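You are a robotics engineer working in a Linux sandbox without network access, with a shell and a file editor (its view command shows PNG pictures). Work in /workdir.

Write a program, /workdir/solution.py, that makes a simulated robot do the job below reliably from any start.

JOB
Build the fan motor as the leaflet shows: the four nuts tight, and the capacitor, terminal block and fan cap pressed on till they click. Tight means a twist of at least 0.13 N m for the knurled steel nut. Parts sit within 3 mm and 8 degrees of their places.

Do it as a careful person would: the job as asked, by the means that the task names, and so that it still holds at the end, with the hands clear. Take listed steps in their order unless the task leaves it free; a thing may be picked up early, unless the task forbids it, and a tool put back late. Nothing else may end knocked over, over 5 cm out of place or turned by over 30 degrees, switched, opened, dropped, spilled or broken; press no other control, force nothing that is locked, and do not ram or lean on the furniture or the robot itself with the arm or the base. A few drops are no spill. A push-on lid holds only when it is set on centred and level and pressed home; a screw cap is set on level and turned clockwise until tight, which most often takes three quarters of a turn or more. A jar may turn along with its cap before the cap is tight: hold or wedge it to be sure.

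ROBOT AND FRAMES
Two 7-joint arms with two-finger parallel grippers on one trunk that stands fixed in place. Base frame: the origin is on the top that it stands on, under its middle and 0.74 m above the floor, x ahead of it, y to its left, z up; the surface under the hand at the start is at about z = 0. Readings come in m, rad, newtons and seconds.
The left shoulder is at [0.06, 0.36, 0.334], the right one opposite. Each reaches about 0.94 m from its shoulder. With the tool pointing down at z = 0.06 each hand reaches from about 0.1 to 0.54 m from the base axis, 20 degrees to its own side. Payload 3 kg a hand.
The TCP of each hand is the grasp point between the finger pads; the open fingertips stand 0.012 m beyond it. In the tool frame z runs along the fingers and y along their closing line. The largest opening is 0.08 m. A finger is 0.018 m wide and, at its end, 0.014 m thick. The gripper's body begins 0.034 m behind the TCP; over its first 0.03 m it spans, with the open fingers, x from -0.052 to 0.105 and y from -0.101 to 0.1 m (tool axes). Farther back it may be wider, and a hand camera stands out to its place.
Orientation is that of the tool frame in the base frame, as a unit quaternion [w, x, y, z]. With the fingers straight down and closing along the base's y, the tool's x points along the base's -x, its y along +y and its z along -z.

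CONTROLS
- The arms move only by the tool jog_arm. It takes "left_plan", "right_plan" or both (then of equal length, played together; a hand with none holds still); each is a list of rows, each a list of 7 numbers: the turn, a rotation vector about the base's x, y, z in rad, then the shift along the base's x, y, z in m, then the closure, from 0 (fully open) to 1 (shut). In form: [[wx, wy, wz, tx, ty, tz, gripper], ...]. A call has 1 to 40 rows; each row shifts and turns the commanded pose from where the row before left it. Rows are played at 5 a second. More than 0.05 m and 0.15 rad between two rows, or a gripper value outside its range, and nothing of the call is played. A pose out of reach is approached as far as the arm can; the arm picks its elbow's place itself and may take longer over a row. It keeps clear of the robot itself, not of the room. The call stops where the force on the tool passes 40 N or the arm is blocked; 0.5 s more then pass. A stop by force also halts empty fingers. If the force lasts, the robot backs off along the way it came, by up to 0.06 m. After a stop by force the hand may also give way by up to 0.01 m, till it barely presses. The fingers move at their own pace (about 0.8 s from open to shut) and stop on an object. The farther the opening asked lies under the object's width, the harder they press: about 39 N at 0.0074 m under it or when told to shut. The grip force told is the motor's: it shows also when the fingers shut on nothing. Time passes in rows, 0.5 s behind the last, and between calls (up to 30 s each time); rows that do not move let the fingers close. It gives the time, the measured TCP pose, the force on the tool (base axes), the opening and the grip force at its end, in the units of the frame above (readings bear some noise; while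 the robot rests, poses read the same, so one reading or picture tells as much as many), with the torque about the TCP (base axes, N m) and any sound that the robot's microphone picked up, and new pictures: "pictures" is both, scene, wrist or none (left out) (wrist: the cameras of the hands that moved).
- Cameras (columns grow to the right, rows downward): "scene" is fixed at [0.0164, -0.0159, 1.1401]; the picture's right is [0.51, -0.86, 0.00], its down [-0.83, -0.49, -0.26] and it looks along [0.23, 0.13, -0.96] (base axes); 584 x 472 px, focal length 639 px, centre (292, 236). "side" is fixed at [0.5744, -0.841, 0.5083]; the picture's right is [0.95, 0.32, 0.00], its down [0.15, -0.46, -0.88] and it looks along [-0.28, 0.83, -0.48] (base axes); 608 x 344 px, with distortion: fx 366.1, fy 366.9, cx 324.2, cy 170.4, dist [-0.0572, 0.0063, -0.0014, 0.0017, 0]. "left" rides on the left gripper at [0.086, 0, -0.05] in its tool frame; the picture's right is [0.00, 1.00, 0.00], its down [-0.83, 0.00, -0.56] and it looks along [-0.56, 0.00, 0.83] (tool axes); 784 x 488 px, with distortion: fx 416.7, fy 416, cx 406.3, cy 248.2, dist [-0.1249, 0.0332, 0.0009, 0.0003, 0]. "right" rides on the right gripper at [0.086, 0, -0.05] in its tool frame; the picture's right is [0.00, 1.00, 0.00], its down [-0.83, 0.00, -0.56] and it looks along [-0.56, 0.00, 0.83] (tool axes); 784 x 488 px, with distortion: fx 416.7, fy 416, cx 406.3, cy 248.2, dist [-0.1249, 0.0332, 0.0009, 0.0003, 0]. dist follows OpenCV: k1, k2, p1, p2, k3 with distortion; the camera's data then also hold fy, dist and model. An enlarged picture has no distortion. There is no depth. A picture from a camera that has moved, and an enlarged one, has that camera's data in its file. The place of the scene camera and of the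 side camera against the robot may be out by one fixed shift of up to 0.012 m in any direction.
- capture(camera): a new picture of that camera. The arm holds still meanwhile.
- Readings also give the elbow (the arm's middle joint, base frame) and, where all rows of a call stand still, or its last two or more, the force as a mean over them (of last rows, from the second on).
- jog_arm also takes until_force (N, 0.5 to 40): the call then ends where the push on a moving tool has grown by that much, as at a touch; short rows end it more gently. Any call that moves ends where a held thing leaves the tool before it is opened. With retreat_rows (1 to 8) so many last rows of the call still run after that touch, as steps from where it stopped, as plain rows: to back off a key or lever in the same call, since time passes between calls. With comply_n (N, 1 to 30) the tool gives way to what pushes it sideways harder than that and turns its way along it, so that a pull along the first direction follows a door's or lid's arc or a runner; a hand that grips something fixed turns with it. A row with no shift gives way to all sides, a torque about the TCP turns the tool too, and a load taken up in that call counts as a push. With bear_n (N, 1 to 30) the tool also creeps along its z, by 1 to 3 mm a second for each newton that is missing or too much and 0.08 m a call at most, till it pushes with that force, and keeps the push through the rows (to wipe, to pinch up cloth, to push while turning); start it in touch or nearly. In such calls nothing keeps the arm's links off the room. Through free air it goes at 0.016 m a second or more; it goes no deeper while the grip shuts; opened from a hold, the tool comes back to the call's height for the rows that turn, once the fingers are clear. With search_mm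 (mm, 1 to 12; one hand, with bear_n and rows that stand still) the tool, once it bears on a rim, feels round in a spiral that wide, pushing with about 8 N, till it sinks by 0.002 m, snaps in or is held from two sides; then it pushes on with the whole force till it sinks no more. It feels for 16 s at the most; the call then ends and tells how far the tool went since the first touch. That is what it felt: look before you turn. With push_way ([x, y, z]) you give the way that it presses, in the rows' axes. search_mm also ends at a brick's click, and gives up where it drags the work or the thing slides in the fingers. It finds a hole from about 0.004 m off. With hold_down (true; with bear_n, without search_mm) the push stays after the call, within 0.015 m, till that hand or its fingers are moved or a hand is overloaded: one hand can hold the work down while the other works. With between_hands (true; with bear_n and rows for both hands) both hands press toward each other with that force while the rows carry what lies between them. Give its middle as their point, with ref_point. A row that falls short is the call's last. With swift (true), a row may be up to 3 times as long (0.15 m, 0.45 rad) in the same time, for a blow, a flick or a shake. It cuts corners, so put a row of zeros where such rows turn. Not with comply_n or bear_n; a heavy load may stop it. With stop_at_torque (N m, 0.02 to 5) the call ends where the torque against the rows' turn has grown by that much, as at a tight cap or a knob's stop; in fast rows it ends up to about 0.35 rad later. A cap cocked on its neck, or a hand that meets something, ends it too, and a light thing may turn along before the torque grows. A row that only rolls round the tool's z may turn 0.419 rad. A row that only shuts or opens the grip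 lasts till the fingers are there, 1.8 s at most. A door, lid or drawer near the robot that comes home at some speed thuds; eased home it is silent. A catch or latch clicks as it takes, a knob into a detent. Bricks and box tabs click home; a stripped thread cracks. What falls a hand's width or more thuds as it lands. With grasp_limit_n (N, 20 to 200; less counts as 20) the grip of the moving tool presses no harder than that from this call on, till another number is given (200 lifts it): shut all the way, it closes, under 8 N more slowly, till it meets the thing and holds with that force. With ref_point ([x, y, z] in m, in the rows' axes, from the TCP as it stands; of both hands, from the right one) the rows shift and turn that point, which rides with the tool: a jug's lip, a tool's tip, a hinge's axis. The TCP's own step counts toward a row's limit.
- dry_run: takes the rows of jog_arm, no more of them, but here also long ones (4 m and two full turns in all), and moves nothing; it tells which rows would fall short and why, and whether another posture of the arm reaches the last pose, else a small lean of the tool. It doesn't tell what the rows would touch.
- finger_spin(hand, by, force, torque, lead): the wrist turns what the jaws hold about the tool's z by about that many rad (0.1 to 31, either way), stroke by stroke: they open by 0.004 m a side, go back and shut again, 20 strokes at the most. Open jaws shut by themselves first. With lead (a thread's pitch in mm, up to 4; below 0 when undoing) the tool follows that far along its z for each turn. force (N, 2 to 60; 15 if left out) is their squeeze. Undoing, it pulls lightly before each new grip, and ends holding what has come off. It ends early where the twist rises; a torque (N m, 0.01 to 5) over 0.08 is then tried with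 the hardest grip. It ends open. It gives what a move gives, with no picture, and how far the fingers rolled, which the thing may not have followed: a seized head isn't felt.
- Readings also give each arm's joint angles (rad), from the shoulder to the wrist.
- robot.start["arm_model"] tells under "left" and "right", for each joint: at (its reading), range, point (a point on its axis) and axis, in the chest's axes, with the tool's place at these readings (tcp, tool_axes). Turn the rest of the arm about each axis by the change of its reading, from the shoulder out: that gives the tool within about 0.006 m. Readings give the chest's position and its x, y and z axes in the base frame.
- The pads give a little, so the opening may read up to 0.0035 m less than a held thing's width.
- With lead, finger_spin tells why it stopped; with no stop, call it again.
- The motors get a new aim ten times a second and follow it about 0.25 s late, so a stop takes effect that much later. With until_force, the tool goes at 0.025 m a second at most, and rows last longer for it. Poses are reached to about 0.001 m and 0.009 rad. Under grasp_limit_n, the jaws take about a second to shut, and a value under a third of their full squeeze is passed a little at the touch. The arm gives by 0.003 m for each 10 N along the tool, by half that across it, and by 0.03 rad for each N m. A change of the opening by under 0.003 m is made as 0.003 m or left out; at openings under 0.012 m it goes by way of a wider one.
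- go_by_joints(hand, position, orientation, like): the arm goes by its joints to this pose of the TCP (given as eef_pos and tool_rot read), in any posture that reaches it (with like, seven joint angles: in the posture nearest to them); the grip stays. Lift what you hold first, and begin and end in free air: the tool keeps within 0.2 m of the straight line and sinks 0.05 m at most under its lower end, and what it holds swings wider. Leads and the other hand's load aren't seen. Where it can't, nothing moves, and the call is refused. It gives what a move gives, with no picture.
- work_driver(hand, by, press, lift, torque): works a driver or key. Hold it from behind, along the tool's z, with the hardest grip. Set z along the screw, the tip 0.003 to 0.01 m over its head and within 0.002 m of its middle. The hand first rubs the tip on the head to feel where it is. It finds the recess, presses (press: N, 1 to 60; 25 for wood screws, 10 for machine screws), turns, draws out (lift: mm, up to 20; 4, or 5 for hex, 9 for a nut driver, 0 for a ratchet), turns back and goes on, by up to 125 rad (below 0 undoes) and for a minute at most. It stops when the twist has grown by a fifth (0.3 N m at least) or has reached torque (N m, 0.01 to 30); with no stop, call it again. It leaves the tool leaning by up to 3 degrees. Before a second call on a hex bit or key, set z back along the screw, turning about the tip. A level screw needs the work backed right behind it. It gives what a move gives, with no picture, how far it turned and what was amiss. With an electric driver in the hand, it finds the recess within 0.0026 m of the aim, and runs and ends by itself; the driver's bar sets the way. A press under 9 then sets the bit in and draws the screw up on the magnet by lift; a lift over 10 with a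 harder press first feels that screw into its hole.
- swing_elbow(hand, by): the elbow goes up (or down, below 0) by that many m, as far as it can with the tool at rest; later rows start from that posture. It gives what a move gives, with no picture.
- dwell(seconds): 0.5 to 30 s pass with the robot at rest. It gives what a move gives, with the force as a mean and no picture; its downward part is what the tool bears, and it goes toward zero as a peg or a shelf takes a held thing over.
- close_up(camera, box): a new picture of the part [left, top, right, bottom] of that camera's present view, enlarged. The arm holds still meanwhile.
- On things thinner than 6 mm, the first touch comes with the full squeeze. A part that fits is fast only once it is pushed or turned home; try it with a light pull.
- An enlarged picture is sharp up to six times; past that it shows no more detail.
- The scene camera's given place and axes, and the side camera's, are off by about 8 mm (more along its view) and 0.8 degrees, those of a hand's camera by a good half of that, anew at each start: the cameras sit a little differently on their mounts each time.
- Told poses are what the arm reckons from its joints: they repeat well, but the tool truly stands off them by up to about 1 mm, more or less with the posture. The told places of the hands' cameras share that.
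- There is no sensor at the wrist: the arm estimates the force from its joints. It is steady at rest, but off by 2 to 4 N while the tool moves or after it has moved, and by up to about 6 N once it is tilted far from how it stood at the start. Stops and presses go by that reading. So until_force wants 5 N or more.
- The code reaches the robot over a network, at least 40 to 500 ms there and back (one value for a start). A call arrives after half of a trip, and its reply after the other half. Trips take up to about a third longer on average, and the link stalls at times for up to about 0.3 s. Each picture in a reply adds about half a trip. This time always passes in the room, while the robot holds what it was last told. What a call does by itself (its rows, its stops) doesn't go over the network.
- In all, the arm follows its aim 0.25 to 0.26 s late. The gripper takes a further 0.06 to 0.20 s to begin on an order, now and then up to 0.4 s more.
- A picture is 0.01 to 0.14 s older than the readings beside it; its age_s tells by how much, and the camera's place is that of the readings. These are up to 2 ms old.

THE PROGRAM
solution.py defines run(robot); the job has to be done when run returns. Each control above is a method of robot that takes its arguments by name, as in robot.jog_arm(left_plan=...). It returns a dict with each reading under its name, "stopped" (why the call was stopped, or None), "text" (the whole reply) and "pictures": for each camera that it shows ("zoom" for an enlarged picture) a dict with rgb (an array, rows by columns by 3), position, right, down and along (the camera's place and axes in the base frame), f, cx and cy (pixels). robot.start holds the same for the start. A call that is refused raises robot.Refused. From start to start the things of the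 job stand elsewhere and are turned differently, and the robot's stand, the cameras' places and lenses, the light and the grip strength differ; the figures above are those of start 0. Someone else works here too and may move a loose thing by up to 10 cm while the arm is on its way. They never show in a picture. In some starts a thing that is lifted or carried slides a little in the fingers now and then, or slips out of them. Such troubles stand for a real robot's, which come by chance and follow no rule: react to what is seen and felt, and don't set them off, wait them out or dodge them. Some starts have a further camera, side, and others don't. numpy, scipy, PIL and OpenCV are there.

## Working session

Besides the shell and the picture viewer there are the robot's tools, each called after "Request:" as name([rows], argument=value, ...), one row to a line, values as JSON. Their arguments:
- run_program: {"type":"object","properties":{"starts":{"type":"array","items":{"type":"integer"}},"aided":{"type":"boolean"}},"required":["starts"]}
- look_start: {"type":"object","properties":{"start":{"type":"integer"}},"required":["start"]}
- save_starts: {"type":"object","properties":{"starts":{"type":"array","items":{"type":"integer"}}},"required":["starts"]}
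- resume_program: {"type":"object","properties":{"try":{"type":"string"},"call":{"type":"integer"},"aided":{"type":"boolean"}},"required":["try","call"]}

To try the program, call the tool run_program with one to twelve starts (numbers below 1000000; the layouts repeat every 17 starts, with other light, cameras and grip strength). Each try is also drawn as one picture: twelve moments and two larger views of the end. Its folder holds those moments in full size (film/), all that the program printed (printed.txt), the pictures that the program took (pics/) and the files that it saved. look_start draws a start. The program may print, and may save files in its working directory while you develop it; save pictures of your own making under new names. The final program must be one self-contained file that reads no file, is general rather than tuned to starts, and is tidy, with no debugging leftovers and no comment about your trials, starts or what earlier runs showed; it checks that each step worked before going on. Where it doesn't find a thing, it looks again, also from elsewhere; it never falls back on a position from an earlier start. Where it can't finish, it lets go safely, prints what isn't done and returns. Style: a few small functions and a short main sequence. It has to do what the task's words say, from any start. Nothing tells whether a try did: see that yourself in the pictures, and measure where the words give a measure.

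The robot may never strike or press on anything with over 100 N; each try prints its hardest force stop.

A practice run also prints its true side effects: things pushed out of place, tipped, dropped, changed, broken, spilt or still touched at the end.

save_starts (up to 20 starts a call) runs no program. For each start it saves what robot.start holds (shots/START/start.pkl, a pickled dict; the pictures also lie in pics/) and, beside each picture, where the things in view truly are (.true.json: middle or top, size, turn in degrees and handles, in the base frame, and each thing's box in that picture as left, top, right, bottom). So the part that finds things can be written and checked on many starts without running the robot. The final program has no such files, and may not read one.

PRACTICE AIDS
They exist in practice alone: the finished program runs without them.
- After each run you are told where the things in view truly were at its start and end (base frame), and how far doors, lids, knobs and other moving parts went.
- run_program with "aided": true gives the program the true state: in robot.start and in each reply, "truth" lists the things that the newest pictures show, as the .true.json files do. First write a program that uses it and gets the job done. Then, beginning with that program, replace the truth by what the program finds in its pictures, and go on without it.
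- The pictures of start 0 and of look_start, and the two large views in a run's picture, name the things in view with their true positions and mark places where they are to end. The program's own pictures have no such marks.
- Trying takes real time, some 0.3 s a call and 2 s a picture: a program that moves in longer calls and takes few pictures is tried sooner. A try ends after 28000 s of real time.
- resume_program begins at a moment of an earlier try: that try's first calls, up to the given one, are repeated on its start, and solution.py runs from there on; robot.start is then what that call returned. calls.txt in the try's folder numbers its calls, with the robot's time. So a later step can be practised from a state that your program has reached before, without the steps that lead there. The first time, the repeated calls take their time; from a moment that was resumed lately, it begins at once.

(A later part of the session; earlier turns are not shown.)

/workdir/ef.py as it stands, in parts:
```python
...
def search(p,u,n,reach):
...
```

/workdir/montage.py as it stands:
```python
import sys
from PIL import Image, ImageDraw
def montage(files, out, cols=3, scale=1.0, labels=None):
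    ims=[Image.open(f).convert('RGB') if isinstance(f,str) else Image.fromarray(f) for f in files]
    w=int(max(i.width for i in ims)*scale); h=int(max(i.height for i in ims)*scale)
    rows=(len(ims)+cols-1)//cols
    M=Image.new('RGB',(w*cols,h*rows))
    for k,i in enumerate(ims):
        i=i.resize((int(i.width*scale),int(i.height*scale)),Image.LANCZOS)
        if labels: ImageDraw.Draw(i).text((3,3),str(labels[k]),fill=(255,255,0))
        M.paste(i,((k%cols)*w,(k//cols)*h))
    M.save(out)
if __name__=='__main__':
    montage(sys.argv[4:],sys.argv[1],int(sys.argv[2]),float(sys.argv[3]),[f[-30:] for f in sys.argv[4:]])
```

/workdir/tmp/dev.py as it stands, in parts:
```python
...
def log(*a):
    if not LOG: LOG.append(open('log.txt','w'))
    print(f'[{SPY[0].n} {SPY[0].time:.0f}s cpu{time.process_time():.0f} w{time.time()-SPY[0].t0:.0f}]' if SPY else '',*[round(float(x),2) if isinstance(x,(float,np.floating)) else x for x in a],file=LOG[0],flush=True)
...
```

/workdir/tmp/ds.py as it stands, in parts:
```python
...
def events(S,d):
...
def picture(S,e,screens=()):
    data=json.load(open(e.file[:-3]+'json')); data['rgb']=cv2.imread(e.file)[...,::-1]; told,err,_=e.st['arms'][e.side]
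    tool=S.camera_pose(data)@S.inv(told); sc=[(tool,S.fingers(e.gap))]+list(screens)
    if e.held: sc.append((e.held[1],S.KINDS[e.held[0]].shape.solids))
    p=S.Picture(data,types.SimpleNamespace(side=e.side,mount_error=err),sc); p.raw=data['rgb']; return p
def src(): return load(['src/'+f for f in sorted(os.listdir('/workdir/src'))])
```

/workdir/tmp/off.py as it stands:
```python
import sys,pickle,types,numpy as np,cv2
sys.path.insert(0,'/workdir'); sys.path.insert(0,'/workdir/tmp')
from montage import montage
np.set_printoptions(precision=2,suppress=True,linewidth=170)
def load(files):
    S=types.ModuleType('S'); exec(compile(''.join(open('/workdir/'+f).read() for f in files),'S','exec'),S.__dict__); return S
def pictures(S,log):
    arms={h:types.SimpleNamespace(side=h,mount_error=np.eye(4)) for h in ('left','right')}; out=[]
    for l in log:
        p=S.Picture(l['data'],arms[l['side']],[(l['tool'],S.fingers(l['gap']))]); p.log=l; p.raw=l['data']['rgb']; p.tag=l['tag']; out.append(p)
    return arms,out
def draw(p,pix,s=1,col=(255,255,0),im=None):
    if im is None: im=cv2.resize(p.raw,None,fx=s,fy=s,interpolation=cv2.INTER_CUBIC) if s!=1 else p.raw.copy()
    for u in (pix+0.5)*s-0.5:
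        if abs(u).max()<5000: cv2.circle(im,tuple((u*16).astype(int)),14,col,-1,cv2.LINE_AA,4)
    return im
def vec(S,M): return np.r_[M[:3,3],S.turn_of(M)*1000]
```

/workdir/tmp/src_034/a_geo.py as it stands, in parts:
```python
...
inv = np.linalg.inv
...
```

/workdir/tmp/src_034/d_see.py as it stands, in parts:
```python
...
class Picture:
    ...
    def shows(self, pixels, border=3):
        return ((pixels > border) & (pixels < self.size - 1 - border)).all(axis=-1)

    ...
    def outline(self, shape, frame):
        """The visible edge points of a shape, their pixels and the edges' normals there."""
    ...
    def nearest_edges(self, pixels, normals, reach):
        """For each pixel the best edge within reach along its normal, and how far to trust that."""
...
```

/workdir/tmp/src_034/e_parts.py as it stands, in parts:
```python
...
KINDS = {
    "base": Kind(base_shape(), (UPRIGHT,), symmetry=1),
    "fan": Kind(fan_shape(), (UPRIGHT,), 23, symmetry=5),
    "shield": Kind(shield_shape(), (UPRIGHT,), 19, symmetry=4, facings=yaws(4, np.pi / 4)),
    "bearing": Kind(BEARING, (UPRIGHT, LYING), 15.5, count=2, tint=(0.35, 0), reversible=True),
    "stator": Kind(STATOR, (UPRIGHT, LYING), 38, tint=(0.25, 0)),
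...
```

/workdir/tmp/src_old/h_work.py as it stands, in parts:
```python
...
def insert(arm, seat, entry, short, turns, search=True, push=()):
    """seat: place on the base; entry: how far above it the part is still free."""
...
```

```bash
cd /workdir; cd runs/034_start101; python3 ../../montage.py /workdir/tmp/m.png 3 0.52 o079_bearing.jpg o103_bearing.jpg o121_base.jpg o130_base.jpg o161_built_bearing.jpg $(ls ../034_start92/pics/*zoom.png | tail -1); cd ../..; awk '/STEP 14/{f=1} f' runs/034_start92/log.txt | cut -c1-200 | grep -v "cand \|no view\|out of the" | tail -22; grep -h "TROUBLE a part slipped" runs/03[0-4]_*/log.txt | wc -l; grep -h "left the tool\|TROUBLE a part slipped" runs/03[0-4]_*/log.txt | grep TROUBLE | sed 's/.* in \([a-z_ ]*\)$/\1/' | sort | uniq -c | sort -rn
```

```text
[645 1678s cpu527 w3678]   see recognise capacitor fit 0 like 0.25 clear 1.0 [ 249.51 -237.09   50.57   -0.23 3108.5   -34.96]  [0.54, 0.6, 0.51, 0.4, 0.53, 0.32, 0.48, 0.41, 0.28, 0.47, 0.45, 0.5, 0.
[647 1682s cpu530 w3684]   see recognise capacitor fit 0 like 0.04 clear 1.0 [ 249.51 -237.09   50.57   -0.23 3108.5   -34.96]  [0.23, 0.57, 0.26, 0.4, 0.35, 0.27, 0.42, 0.19, 0.22, 0.19, 0.42, 0.44, 
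[650 1690s cpu532 w3692]   see recognise capacitor fit 0 like 0.19 clear 1.0 [ 249.51 -237.09   50.57   -0.23 3108.5   -34.96]  [0.56, 0.56, 0.59, 0.43, 0.55, 0.23, 0.38, 0.42, 0.45, 0.52, 0.33, 0.35,
[660 1718s cpu543 w3723]   see recognise capacitor fit 0 like 0.27 clear 1.0 [ 247.11 -237.87   56.59    0.09 3055.69  -15.9 ]  [0.48, 0.87, 0.53, 0.41, 0.53, 0.3, 0.48, 0.43, 0.3, 0.46, 0.42, 0.39, 0
[662 1723s cpu545 w3729]   see recognise capacitor fit 0 like 0.08 clear 1.0 [ 247.11 -237.87   56.59    0.09 3055.69  -15.9 ]  [0.23, 0.54, 0.24, 0.44, 0.38, 0.29, 0.41, 0.21, 0.18, 0.23, 0.42, 0.43,
[665 1731s cpu548 w3738]   see recognise capacitor fit 0 like 0.24 clear 1.0 [ 247.11 -237.87   56.59    0.09 3055.69  -15.9 ]  [0.6, 0.5, 0.6, 0.44, 0.55, 0.24, 0.39, 0.41, 0.49, 0.53, 0.37, 0.34, 0.
[675 1758s cpu559 w3772]   see recognise capacitor fit 0 like 0.27 clear 1.0 [ 247.58 -238.67   50.54    0.2  3055.17  -62.03]  [0.57, 0.93, 0.54, 0.41, 0.5, 0.31, 0.46, 0.42, 0.29, 0.43, 0.44, 0.49, 
[677 1764s cpu562 w3780]   see recognise capacitor fit 0 like 0.1 clear 1.0 [ 247.58 -238.67   50.54    0.2  3055.17  -62.03]  [0.25, 0.59, 0.24, 0.43, 0.38, 0.25, 0.41, 0.24, 0.19, 0.24, 0.42, 0.44, 
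[680 1771s cpu564 w3788]   see recognise capacitor fit 0 like 0.23 clear 1.0 [ 247.58 -238.67   50.54    0.2  3055.17  -62.03]  [0.49, 0.55, 0.57, 0.43, 0.53, 0.26, 0.38, 0.43, 0.41, 0.53, 0.32, 0.38,
[708 1833s cpu590 w3865]   see recognise capacitor fit 0 like 0.25 clear 1.0 [ 245.97 -239.26   49.64   -0.13 3102.29  -46.9 ]  [0.41, 0.67, 0.56, 0.4, 0.53, 0.31, 0.45, 0.41, 0.28, 0.39, 0.42, 0.42, 
[710 1837s cpu592 w3870]   see recognise capacitor fit 0 like 0.06 clear 1.0 [ 245.97 -239.26   49.64   -0.13 3102.29  -46.9 ]  [0.24, 0.6, 0.27, 0.42, 0.38, 0.22, 0.35, 0.22, 0.14, 0.24, 0.44, 0.42, 
[713 1843s cpu594 w3878]   see recognise capacitor fit 0 like 0.23 clear 1.0 [ 245.97 -239.26   49.64   -0.13 3102.29  -46.9 ]  [0.5, 0.61, 0.52, 0.44, 0.52, 0.27, 0.39, 0.44, 0.47, 0.53, 0.27, 0.37, 
[743 1920s cpu643 w3988]   see recognise capacitor fit 0 like 0.25 clear 1.0 [ 245.83 -239.16   50.94   -0.11 3106.3   -46.12]  [0.42, 0.67, 0.53, 0.42, 0.53, 0.32, 0.48, 0.47, 0.27, 0.4, 0.44, 0.39, 
[745 1924s cpu645 w3995]   see recognise capacitor fit 0 like 0.06 clear 1.0 [ 245.83 -239.16   50.94   -0.11 3106.3   -46.12]  [0.23, 0.58, 0.25, 0.41, 0.37, 0.29, 0.34, 0.22, 0.14, 0.21, 0.43, 0.43,
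[748 1931s cpu648 w4003]   see recognise capacitor fit 0 like 0.23 clear 1.0 [ 245.83 -239.16   50.94   -0.11 3106.3   -46.12]  [0.52, 0.54, 0.49, 0.43, 0.53, 0.27, 0.39, 0.38, 0.4, 0.51, 0.35, 0.37, 
[778 2006s cpu714 w4133]   see recognise capacitor fit 0 like 0.24 clear 1.0 [ 245.79 -239.12   50.82    0.   3108.29  -46.37]  [0.48, 0.63, 0.53, 0.4, 0.44, 0.31, 0.48, 0.39, 0.27, 0.37, 0.4, 0.48, 0
[780 2010s cpu716 w4141]   see recognise capacitor fit 0 like 0.06 clear 1.0 [ 245.79 -239.12   50.82    0.   3108.29  -46.37]  [0.24, 0.59, 0.24, 0.42, 0.38, 0.24, 0.34, 0.18, 0.15, 0.19, 0.42, 0.41,
[783 2016s cpu718 w4148]   see recognise capacitor fit 0 like 0.24 clear 1.0 [ 245.79 -239.12   50.82    0.   3108.29  -46.37]  [0.47, 0.57, 0.52, 0.45, 0.42, 0.25, 0.39, 0.39, 0.43, 0.48, 0.3, 0.38, 
[787 2024s cpu720 w4156]   see recognise capacitor fit 0 like 0.3 clear 1.0 [ 244.14  267.12   52.74    0.04 3112.81  -64.51]  [0.75, 0.6, 0.51, 0.46, 0.64, 0.22, 0.37, 0.5, 0.65, 0.68, 0.43, 0.35, 0.
[789 2027s cpu722 w4161]   see recognise capacitor fit 0 like 0.08 clear 1.0 [ 244.14  267.12   52.74    0.04 3112.81  -64.51]  [0.43, 0.8, 0.4, 0.43, 0.63, 0.18, 0.38, 0.29, 0.41, 0.51, 0.33, 0.32, 0
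[791 2031s cpu724 w4168]   see recognise capacitor fit 0 like 0.01 clear 1.0 [ 244.14  267.12   52.74    0.04 3112.81  -64.51]  [0.58, 0.67, 0.42, 0.48, 0.5, 0.26, 0.36, 0.41, 0.44, 0.52, 0.37, 0.35, 
[791 2031s cpu724 w4168] TROUBLE the capacitor was not found again in run build find_again
27
     13 move slide jog _cmd command
      6 install reach travel _cmd command
      4 reach travel travel _cmd command
      3 travel travel travel _cmd command
      1 withdraw slide jog _cmd command
      1 build advance install move
      1 advance take_part pick move
```

View /workdir/tmp/m.png

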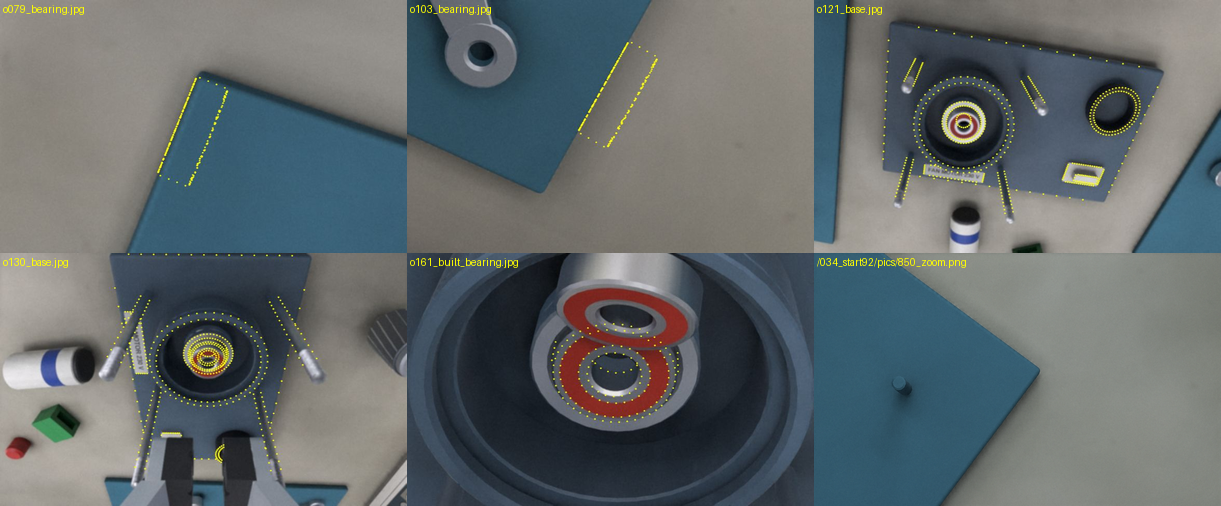

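```bash
cd /workdir; cat > tmp/slips.py <<'E'
import glob,re,pickle,numpy as np
for d in sorted(glob.glob('runs/0[23][0-9]_start*')):
    try: L=open(d+'/log.txt').read().split('\n'); st=pickle.load(open(glob.glob(d+'/state*_0bearing.pkl')[0],'rb'))
    except Exception: continue
    base=[p[1] for p in st['parts'] if p[0]=='base'][0]; last=''
    for i,l in enumerate(L):
        m=re.search(r'(PICK|INSTALL|SET|see check_base)',l)
        if m: last=m[1]
        if 'TROUBLE a part slipped' in l:
            f=next((x for x in L[i:] if 'FIND' in x),None)
            if not f: continue
            name=f.split('FIND')[1].split()[0]; p=np.array(f.split('[')[-1].strip(']').split(),float)
            g=next((x for x in L[i:] if 'PICK' in x and name in x),None)
            q=np.array(g.split('[')[2].split(']')[0].split(),float) if g else p*np.nan
            loc=lambda v:(np.linalg.inv(base)@[*v,1])[:3].round()
            print(d[5:],name,last,'lost at',loc(p),'next pick',loc(q))
E
python3 tmp/slips.py
```

```text
026_start25 cap SET lost at [ 111. -175.  182.] next pick [  87. -157.   20.]
029_start34 sleeve PICK lost at [-268.  -32.  180.] next pick [-273.  -40.   42.]
029_start35 stator PICK lost at [-300.  183.   97.] next pick [-301.  184.   28.]
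029_start35 nut SET lost at [117. -89. 197.] next pick [151. 112.   8.]
029_start38 bearing INSTALL lost at [179. 128. 207.] next pick [188. 132.   8.]
029_start38 nut PICK lost at [ 205. -126.   46.] next pick [ 206. -126.    7.]
029_start43 capacitor PICK lost at [ 174. -157.   67.] next pick [ 170. -159.   34.]
029_start46 capacitor INSTALL lost at [ 85. -19. 189.] next pick [265. -40.  25.]
029_start50 shield PICK lost at [211.  90.  55.] next pick [210.  90.  16.]
032_start57 block PICK lost at [ 130. -158.   70.] next pick [nan nan nan]
032_start58 sleeve PICK lost at [-260. -125.   77.] next pick [-262. -123.   34.]
032_start58 fan INSTALL lost at [492. -10. 207.] next pick [495. -10.   9.]
032_start58 cap PICK lost at [  -0. -162.   84.] next pick [  -6. -168.    8.]
032_start61 nut PICK lost at [-38. -98.  39.] next pick [351. -90.  16.]
032_start62 block PICK lost at [ 144. -117.  114.] next pick [nan nan nan]
033_start72 capacitor PICK lost at [204. -19. 188.] next pick [202. -21.  31.]
033_start72 fan INSTALL lost at [368. 184. 212.] next pick [363. 184.  16.]
033_start74 bearing INSTALL lost at [152.  65. 205.] next pick [166.  64.  10.]
033_start81 capacitor INSTALL lost at [ 58.  21. 189.] next pick [256. -20.  19.]
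033_start82 shield PICK lost at [164.  86. 200.] next pick [162.  85.  16.]
033_start82 nut INSTALL lost at [ 39. -96. 205.] next pick [350.  22.  10.]
033_start82 nut PICK lost at [ 101. -202.   62.] next pick [ 198. -130.    9.]
033_start84 nut SET lost at [ 140. -213.  197.] next pick [ 105. -370.   12.]
033_start84 capacitor SET lost at [195. -54. 109.] next pick [193. -56.  17.]
034_start101 bearing see check_base lost at [-35.  -0.  53.] next pick [ 145. -106.   27.]
034_start85 block INSTALL lost at [ 62. -32. 199.] next pick [119.   1.  10.]
034_start85 capacitor SET lost at [ 114. -162.  194.] next pick [-11. -76.  16.]
034_start87 sleeve PICK lost at [-269. -129.   64.] next pick [-269. -129.   39.]
034_start87 bearing INSTALL lost at [-109.   -7.  203.] next pick [-113.   -9.    4.]
034_start89 block SET lost at [128.  51. 199.] next pick [102.  95.  10.]
034_start92 nut INSTALL lost at [372. -43. 102.] next pick [357. -73.  15.]
034_start92 capacitor SET lost at [ 130. -151.  114.] next pick [nan nan nan]
034_start95 capacitor PICK lost at [ 219. -230.  170.] next pick [ 266. -228.   12.]
034_start97 shield PICK lost at [106. 118.  73.] next pick [107. 118.  14.]
034_start97 fan INSTALL lost at [401.  34. 203.] next pick [427.  39.  11.]
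034_start99 sleeve INSTALL lost at [-265.   45.  138.] next pick [-289.   23.    8.]
```

```bash
cd /workdir; cat > tmp/iso.py <<'E'
import sys; sys.path.insert(0,'/workdir/tmp')
from ds import *
import collections
S=src(); R=collections.defaultdict(list)
for d in sorted(glob.glob('runs/03[2-4]_start*')):
    for e in events(S,d):
        if e.who=='check_base': continue
        e.held=None; p=picture(S,e); sh=S.KINDS[e.name].shape
        pts,px,nn=p.outline(sh,e.frame)
        if len(pts)<12: continue
        found,trust=p.nearest_edges(px,nn,2); hit=trust*(abs(((px-found)*nn).sum(1))<1.5); shown=p.shows(found)
        sp=lambda w: max(np.linalg.det(nn.T*w@nn),0)**.5
        old=hit.sum()/max(shown.sum(),30); new=sp(hit)/max(sp(shown),15)
        R[e.who,e.name].append((old,new,e.like,d[5:],e.n))
pickle.dump(dict(R),open('tmp/iso.pkl','wb'))
for k in sorted(R):
    a=np.array([r[:3] for r in R[k]]); g=a[a[:,0]>.3]
    print(k,len(a),'old',np.percentile(g[:,0],[5,50]).round(2),'new',np.percentile(g[:,1],[5,50]).round(2),'ratio',np.percentile(g[:,1]/g[:,0],[0,5,50]).round(2),[(r[3][-8:],r[4],round(r[0],2),round(r[1],2),r[2]) for r in R[k] if r[0]>.3 and r[1]<.8*r[0]][:4])
E
OMP_NUM_THREADS=1 python3 tmp/iso.py 2>&1 | sed 's/np.float64//g' | cut -c1-330
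```

```text
('check_load', 'bearing') 153 old [0.86 0.92] new [0.84 0.9 ] ratio [0.95 0.96 0.98] []
('check_load', 'block') 107 old [0.61 0.74] new [0.56 0.73] ratio [0.   0.88 1.  ] [('_start73', 489, (0.72), (0.55), 0.64), ('_start79', 442, (0.84), (0.65), 0.65), ('_start81', 462, (0.6), (0.0), 0.52)]
('check_load', 'cap') 62 old [0.64 0.74] new [0.63 0.73] ratio [0.97 0.98 0.99] []
('check_load', 'capacitor') 113 old [0.48 0.88] new [0.46 0.88] ratio [0.9  0.96 1.  ] []
('check_load', 'fan') 72 old [0.31 0.65] new [0.31 0.65] ratio [0.98 0.99 1.  ] []
('check_load', 'nut') 303 old [0.58 0.66] new [0.57 0.66] ratio [0.86 0.98 1.  ] []
('check_load', 'rotor') 76 old [0.6 0.9] new [0.58 0.9 ] ratio [0.93 0.97 1.  ] []
('check_load', 'shield') 68 old [0.58 0.76] new [0.58 0.74] ratio [0.95 0.97 1.  ] []
('check_load', 'sleeve') 281 old [0.73 0.83] new [0.72 0.82] ratio [0.94 0.97 0.99] []
('check_load', 'stator') 125 old [0.44 0.7 ] new [0.43 0.7 ] ratio [0.87 0.98 1.  ] []
('recognise', 'bearing') 90 old [0.88 0.96] new [0.88 0.96] ratio [0.13 1.   1.  ] [('start101', 79, (0.61), (0.38), 0.45), ('start101', 81, (0.55), (0.07), 0.46)]
('recognise', 'block') 91 old [0.79 0.92] new [0.76 0.93] ratio [0.93 0.98 1.  ] []
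('recognise', 'cap') 38 old [0.82 0.86] new [0.82 0.87] ratio [0.99 1.   1.  ] []
('recognise', 'capacitor') 107 old [0.83 0.9 ] new [0.84 0.91] ratio [0.99 1.   1.  ] []
('recognise', 'fan') 35 old [0.93 0.96] new [0.93 0.96] ratio [1. 1. 1.] []
('recognise', 'nut') 205 old [0.73 0.86] new [0.73 0.86] ratio [0.85 1.   1.  ] []
('recognise', 'rotor') 58 old [0.48 0.87] new [0.45 0.88] ratio [0.86 0.96 1.  ] []
('recognise', 'shield') 38 old [0.87 0.92] new [0.87 0.92] ratio [1. 1. 1.] []
('recognise', 'sleeve') 150 old [0.8  0.92] new [0.79 0.92] ratio [0.95 0.95 0.99] []
('recognise', 'stator') 47 old [0.75 0.83] new [0.74 0.83] ratio [0.99 1.   1.  ] []
('refine', 'bearing') 169 old [0.44 0.77] new [0.37 0.76] ratio [0.71 0.84 0.98] [('_start51', 66, (0.32), (0.23), 0.83), ('_start52', 285, (0.32), (0.23), 0.94), ('_start76', 60, (0.41), (0.32), 0.83), ('_start85', 279, (0.32), (0.23), 0.9)]
('refine', 'block') 165 old [0.44 0.71] new [0.36 0.7 ] ratio [0.36 0.77 1.  ] [('_start57', 452, (0.56), (0.43), 0.82), ('_start59', 416, (0.45), (0.35), 0.73), ('_start59', 433, (0.52), (0.36), 0.77), ('_start62', 460, (0.37), (0.22), 0.73)]
('refine', 'cap') 73 old [0.49 0.8 ] new [0.48 0.8 ] ratio [0.92 0.97 1.  ] []
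('refine', 'capacitor') 157 old [0.43 0.84] new [0.41 0.85] ratio [0.64 0.96 1.  ] [('_start63', 554, (0.4), (0.32), 0.56), ('_start92', 595, (0.61), (0.39), 0.54)]
('refine', 'fan') 64 old [0.54 0.83] new [0.53 0.82] ratio [0.95 0.98 1.  ] []
('refine', 'nut') 364 old [0.35 0.57] new [0.35 0.57] ratio [0.76 0.98 1.  ] [('_start59', 368, (0.5), (0.38), 0.47), ('_start86', 359, (0.45), (0.36), 0.36)]
('refine', 'rotor') 85 old [0.62 0.85] new [0.61 0.85] ratio [0.95 0.96 1.  ] []
('refine', 'shield') 72 old [0.56 0.74] new [0.55 0.74] ratio [0.79 0.97 0.99] [('_start71', 240, (0.71), (0.56), 0.51)]
('refine', 'sleeve') 294 old [0.41 0.86] new [0.41 0.84] ratio [0.87 0.94 0.98] []
('refine', 'stator') 85 old [0.53 0.7 ] new [0.53 0.71] ratio [0.96 0.98 1.  ] []
```

```bash
cd /workdir; awk '/STEP 2 rotor/{f=1} /STEP 3/{f=0} f' runs/034_start89/log.txt | cut -c1-205 | grep -v "^.*at \[" | head -64; cd runs/034_start89; python3 ../../montage.py /workdir/tmp/m.png 4 0.42 $(ls o*rotor*.jpg | head -16)
```

```text
[115 242s cpu97 w654] STEP 2 rotor
[116 246s cpu99 w664] PICK left rotor [355.38 237.8   57.61] top [355.21 237.96 210.  ] tool [ 355.32  237.86   81.11 3123.7   307.66    3.93] slant [0. 0. 0.] [ 0.38 -0.52  0.02  2.94  0.01  0.73 -2.57]
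[117 246s cpu104 w672]   see recognise rotor fit 0 like 0.68 clear 1.0 [355.44 237.61   3.09  -0.19 -10.17 -99.96]  [1.55, 1.31, 1.55, 0.33, 0.17, 0.37, 0.51, 0.59, 0.37, 0.46, 0.3, 0.85, 0.69, 0.47, 0.68,
[119 252s cpu104 w682]   see refine rotor fit 0.85 like 0.62 clear 1.0 [355.47 237.48   3.85  -1.22  -8.91 -99.95] d [ 0.09 -0.08  0.76] 
[121 258s cpu105 w690]   see refine rotor fit 0.84 like 0.51 clear 0.94 [355.67 237.8    4.91   0.08  -3.96 -99.94] d [0.46 0.24 1.05] 
[122 260s cpu105 w692]   gripped rotor 7.6 want 7.78 N 38.2 [-0.1 -0.3  0.4]
[124 264s cpu105 w698] INSTALL left rotor (-35, 0, 15)
[126 268s cpu106 w708]   see check_load rotor fit 0.39 like 0.09 clear 0.9 [270.66 122.89 136.93   2.61  21.39 703.92] d [-0.35 -0.49  0.4 ] 
[126 268s cpu106 w709]   see check_load rotor fit 0.41 like 0.16 clear 0.48 [ 240.2    74.25  173.54 -703.11  901.39  631.88] d [-7.46 -9.93  7.89] 
[126 268s cpu106 w709]   held rotor gap 5.6 [   0.67    0.    -73.67   -6.96   -1.05 2842.33] change [    7.37    -1.18     4.96    -9.8  -1120.01    -6.21]
[127 268s cpu107 w715]   see check_base base fit 0.78 like 0.51 clear 0.75 [  269.66    89.51    -0.31     0.83    -0.71 -1651.71] d [-0.36  0.21 -0.31] 
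[127 268s cpu108 w715] TROUBLE the rotor needs another approach in build advance install aim
[128 270s cpu108 w718] SET left
[132 276s cpu108 w733]   see check_load rotor fit 0.43 like 0.22 clear 0.5 [ 384.15   50.68   49.79  -13.71    0.85 1273.69] d [ 0.17 -0.4  -0.22] 
[132 276s cpu109 w733]   see check_load rotor fit 0.43 like 0.22 clear 0.5 [ 384.15   50.68   49.79  -13.71    0.85 1273.69] d [ 0.17 -0.4  -0.22] 
[132 276s cpu109 w733]   held rotor gap 5.6 [   59.24    -0.37   -36.45 -1536.    -245.29  2441.11] change [ 0.    0.19  0.    0.   -0.   -0.  ]
[137 286s cpu109 w745]   set down [384.48  52.41  49.72] [ 0. -0.  1.]
[141 299s cpu113 w769] PICK right rotor [384.48  52.41  49.72] top [384.48  52.41 210.  ] tool [ 384.48   52.41   73.22 -911.96 3006.32   -0.  ] slant [0. 0. 0.] [ 0.81  0.1   0.1   2.29 -0.02  0.76  0.34]
[142 299s cpu119 w779]   see recognise rotor fit 0 like -0.02 clear 1.0 [ 384.48   52.41   -1.78   -0.     -0.   1269.6 ]  [0.12, 0.39, 0.12, 0.25, 0.26, 0.22, 0.22, 0.21, 0.57, 0.52, 0.38, 0.29, 0.19, 0.4
[142 299s cpu119 w779] TROUBLE the rotor is gone from its place in build advance take_part pick
[145 307s cpu119 w787] FIND rotor [384.48  52.41  49.72]
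[150 316s cpu120 w800]   cand rotor
[150 316s cpu125 w813]   cand rotor
[152 323s cpu126 w826]   cand rotor 0.41@[387.  76.  55.]
[154 327s cpu132 w847]   see recognise rotor fit 0 like -0.01 clear 1.0 [386.85  74.94   3.35 -15.22   1.26   0.01]  [0.45, 0.72, 0.44, 0.42, 0.29, 0.32, 0.12, 0.11, 0.34, 0.43, 0.45, 0.46, 0.43, 0.47, -0.
[156 334s cpu137 w871]   see recognise rotor fit 0 like 0.2 clear 1.0 [386.85  74.94   3.35 -15.22   1.26   0.01]  [0.93, 0.84, 0.93, 0.22, 0.35, 0.33, 0.39, 0.28, 0.54, 0.46, 0.41, 0.47, 0.57, 0.58, 0.33,
[159 343s cpu142 w894]   see recognise rotor fit 0 like 0.15 clear 1.0 [386.85  74.94   3.35 -15.22   1.26   0.01]  [0.8, 0.82, 0.67, 0.62, 0.46, 0.34, 0.3, 0.3, 0.35, 0.35, 0.58, 0.4, 0.47, 0.48, 0.46, 0.
[159 343s cpu148 w905]   cand rotor 0.40@[382.  52.  13.]
[161 356s cpu153 w928]   see recognise rotor fit 0 like 0.4 clear 1.0 [  381.68   103.33    13.46  1214.01  1212.78 -1207.29]  [1.02, 1.03, 0.34, 0.24, 0.37, 0.34, 0.22, 0.21, 0.88, 0.39, 0.23, 0.23, 0.33,
[162 367s cpu157 w945] PICK left rotor [381.63  51.83  13.17] top [381.6   24.79 210.  ] tool [  381.63    50.21    16.99 -2114.25 -2112.16  -218.04] slant [0. 0. 0.] [ 0.87  0.01 -0.02  2.37 -0.17  0.92 -
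[163 367s cpu162 w959]   see recognise rotor fit 0 like 0.36 clear 1.0 [  381.68   103.33    13.46  1214.01  1212.78 -1207.29]  [0.89, 0.89, 0.43, 0.44, 0.41, 0.32, 0.38, 0.44, 0.87, 0.32, 0.35, 0.18, 0.49
[163 367s cpu162 w959] TROUBLE the rotor is gone from its place in build advance take_part pick
[166 375s cpu162 w966] FIND rotor [381.63  51.83  13.17]
[168 377s cpu163 w972]   cand rotor 0.40@[387.  76.  54.]
[170 380s cpu168 w991]   see recognise rotor fit 0 like 0.02 clear 1.0 [387.05  75.28   2.69 -22.55  -3.13   0.  ]  [0.44, 0.76, 0.47, 0.4, 0.34, 0.34, 0.18, 0.16, 0.33, 0.42, 0.45, 0.51, 0.41, 0.58, -0.0,
[172 388s cpu174 w1015]   see recognise rotor fit 0 like 0.28 clear 1.0 [387.05  75.28   2.69 -22.55  -3.13   0.  ]  [0.95, 0.9, 0.93, 0.21, 0.35, 0.31, 0.4, 0.28, 0.37, 0.43, 0.42, 0.47, 0.6, 0.56, 0.36, 
[175 397s cpu179 w1034]   see recognise rotor fit 0 like 0.14 clear 1.0 [387.05  75.28   2.69 -22.55  -3.13   0.  ]  [0.8, 0.91, 0.55, 0.59, 0.47, 0.26, 0.29, 0.24, 0.42, 0.35, 0.5, 0.53, 0.48, 0.48, 0.44,
[175 397s cpu184 w1044]   cand rotor
[178 410s cpu185 w1060]   cand rotor 0.48@[387.  76.  54.]
[180 414s cpu189 w1069]   see recognise rotor fit 0 like -0.01 clear 1.0 [387.02  75.21   2.02 -19.14  -4.42  -0.  ]  [0.44, 0.74, 0.44, 0.4, 0.28, 0.35, 0.2, 0.2, 0.32, 0.4, 0.42, 0.48, 0.39, 0.53, 0.0, 0
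[182 420s cpu194 w1085]   see recognise rotor fit 0 like 0.28 clear 1.0 [387.02  75.21   2.02 -19.14  -4.42  -0.  ]  [0.86, 0.95, 0.77, 0.22, 0.35, 0.33, 0.12, 0.33, 0.35, 0.39, 0.27, 0.44, 0.57, 0.59, 0.3
[185 429s cpu199 w1098]   see recognise rotor fit 0 like 0.18 clear 1.0 [387.02  75.21   2.02 -19.14  -4.42  -0.  ]  [0.83, 0.8, 0.55, 0.69, 0.55, 0.31, 0.34, 0.28, 0.4, 0.31, 0.63, 0.55, 0.42, 0.48, 0.44,
[185 429s cpu205 w1113]   cand rotor 0.39@[382.  52.  12.]
[187 442s cpu210 w1132]   see recognise rotor fit 0 like 0.4 clear 1.0 [  381.9    103.69    13.69  1215.75  1215.62 -1205.08]  [1.04, 1.07, 0.35, 0.05, 0.39, 0.38, 0.25, 0.24, 0.88, 0.37, 0.23, 0.21, 0.37
[188 453s cpu214 w1144] PICK left rotor [381.9   52.19  13.24] top [381.9   52.19 210.  ] tool [ 381.9    52.19   17.      0.14 3141.59    0.  ] slant [0. 0. 0.] [ 0.77 -0.11 -0.01  2.56 -0.    0.7   0.77]
[189 453s cpu218 w1151]   see recognise rotor fit 0 like 0.44 clear 1.0 [  381.59   103.89    13.48  1211.1   1209.35 -1209.68]  [1.02, 1.03, 0.15, 0.21, 0.32, 0.34, 0.2, 0.22, 0.99, 0.48, 0.22, 0.18, 0.41
[191 459s cpu218 w1157]   see refine rotor fit 0.59 like 0.41 clear 1.0 [  381.27   104.14    13.99  1217.86  1226.02 -1195.34] d [ 0.1   0.26 -0.39] 
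[192 463s cpu218 w1159]    > jog_arm {'until_force': 8} stopped in row 15 (left hand): 
[193 464s cpu218 w1160] TROUBLE the fingers met something on the way to the rotor in build advance take_part pick
[201 484s cpu223 w1186] PICK right rotor [381.62  52.65  13.03] top [381.82  23.97 210.  ] tool [  381.63    50.98    16.97 -2113.4   2099.11   231.88] slant [0. 0. 0.] [ 0.38 -0.01  0.48  2.48  0.3   0.53
[202 484s cpu230 w1201]   see recognise rotor fit 0 like 0.54 clear 1.0 [  383.67   104.      13.46  1203.25  1201.04 -1215.11]  [1.33, 1.34, 0.43, 0.42, 0.45, 0.36, 0.49, 0.38, 1.24, 0.59, 0.34, 0.23, 0.3
[204 492s cpu230 w1211]   see refine rotor fit 0.85 like 0.62 clear 1.0 [  383.7    104.23    13.6   1211.22  1207.32 -1211.68] d [-0.04  0.23 -0.34] 
[206 498s cpu231 w1219]   see refine rotor fit 0.84 like 0.54 clear 0.87 [  383.7    103.84    13.68  1206.64  1201.68 -1215.64] d [-0.05 -0.39  0.44] 
[207 500s cpu231 w1222] TROUBLE the fingers missed the rotor in take_part pick close_on
[212 518s cpu236 w1249] PICK right rotor [383.49  52.34  14.07] top [383.49  52.34 210.  ] tool [ 383.49   52.34   17.   3141.59   -6.3    -0.  ] slant [0. 0. 0.] [ 0.83  0.1   0.08  2.29 -0.01  0.76 -2.23
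[213 518s cpu243 w1267]   see recognise rotor fit 0 like 0.39 clear 1.0 [  384.66   105.43    12.7   1210.54  1200.9  -1217.78]  [1.13, 1.13, 0.13, 0.26, 0.28, 0.31, 0.24, 0.41, 1.13, 0.51, 0.25, 0.45, 0.5
[215 527s cpu244 w1276]   see refine rotor fit 0.71 like 0.4 clear 1.0 [  385.07   105.78    14.35  1226.32  1211.39 -1212.81] d [0.19 0.35 0.77] 
[216 531s cpu244 w1279]    > jog_arm {'until_force': 8} stopped in row 17 (right hand): 
[217 532s cpu244 w1280] TROUBLE the fingers met something on the way to the rotor in build advance take_part pick
[223 552s cpu251 w1324] PICK right rotor [384.44  54.29  13.79] top [431.45  53.72 210.  ] tool [  387.24    54.25    17.     -16.96 -2791.55    -3.  ] slant [0. 0. 0.] [0.38 0.33 0.42 1.97 0.13 1.12 0.73]
[224 552s cpu258 w1337]   see recognise rotor fit 0 like 0.43 clear 1.0 [  385.21   106.02    12.76  1213.69  1204.71 -1215.06]  [1.15, 0.9, 0.32, 0.3, 0.33, 0.37, 0.56, 0.33, 0.95, 0.52, 0.28, 0.13, 0.57,
[226 561s cpu258 w1345]   see refine rotor fit 0.67 like 0.45 clear 1.0 [  385.09   106.17    14.01  1216.9   1209.01 -1211.86] d [-0.08  0.15  0.99] 
[227 565s cpu258 w1347]    > jog_arm {'until_force': 8} stopped in row 16 (right hand): 
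[228 566s cpu258 w1348] TROUBLE the fingers met something on the way to the rotor in build advance take_part pick
```

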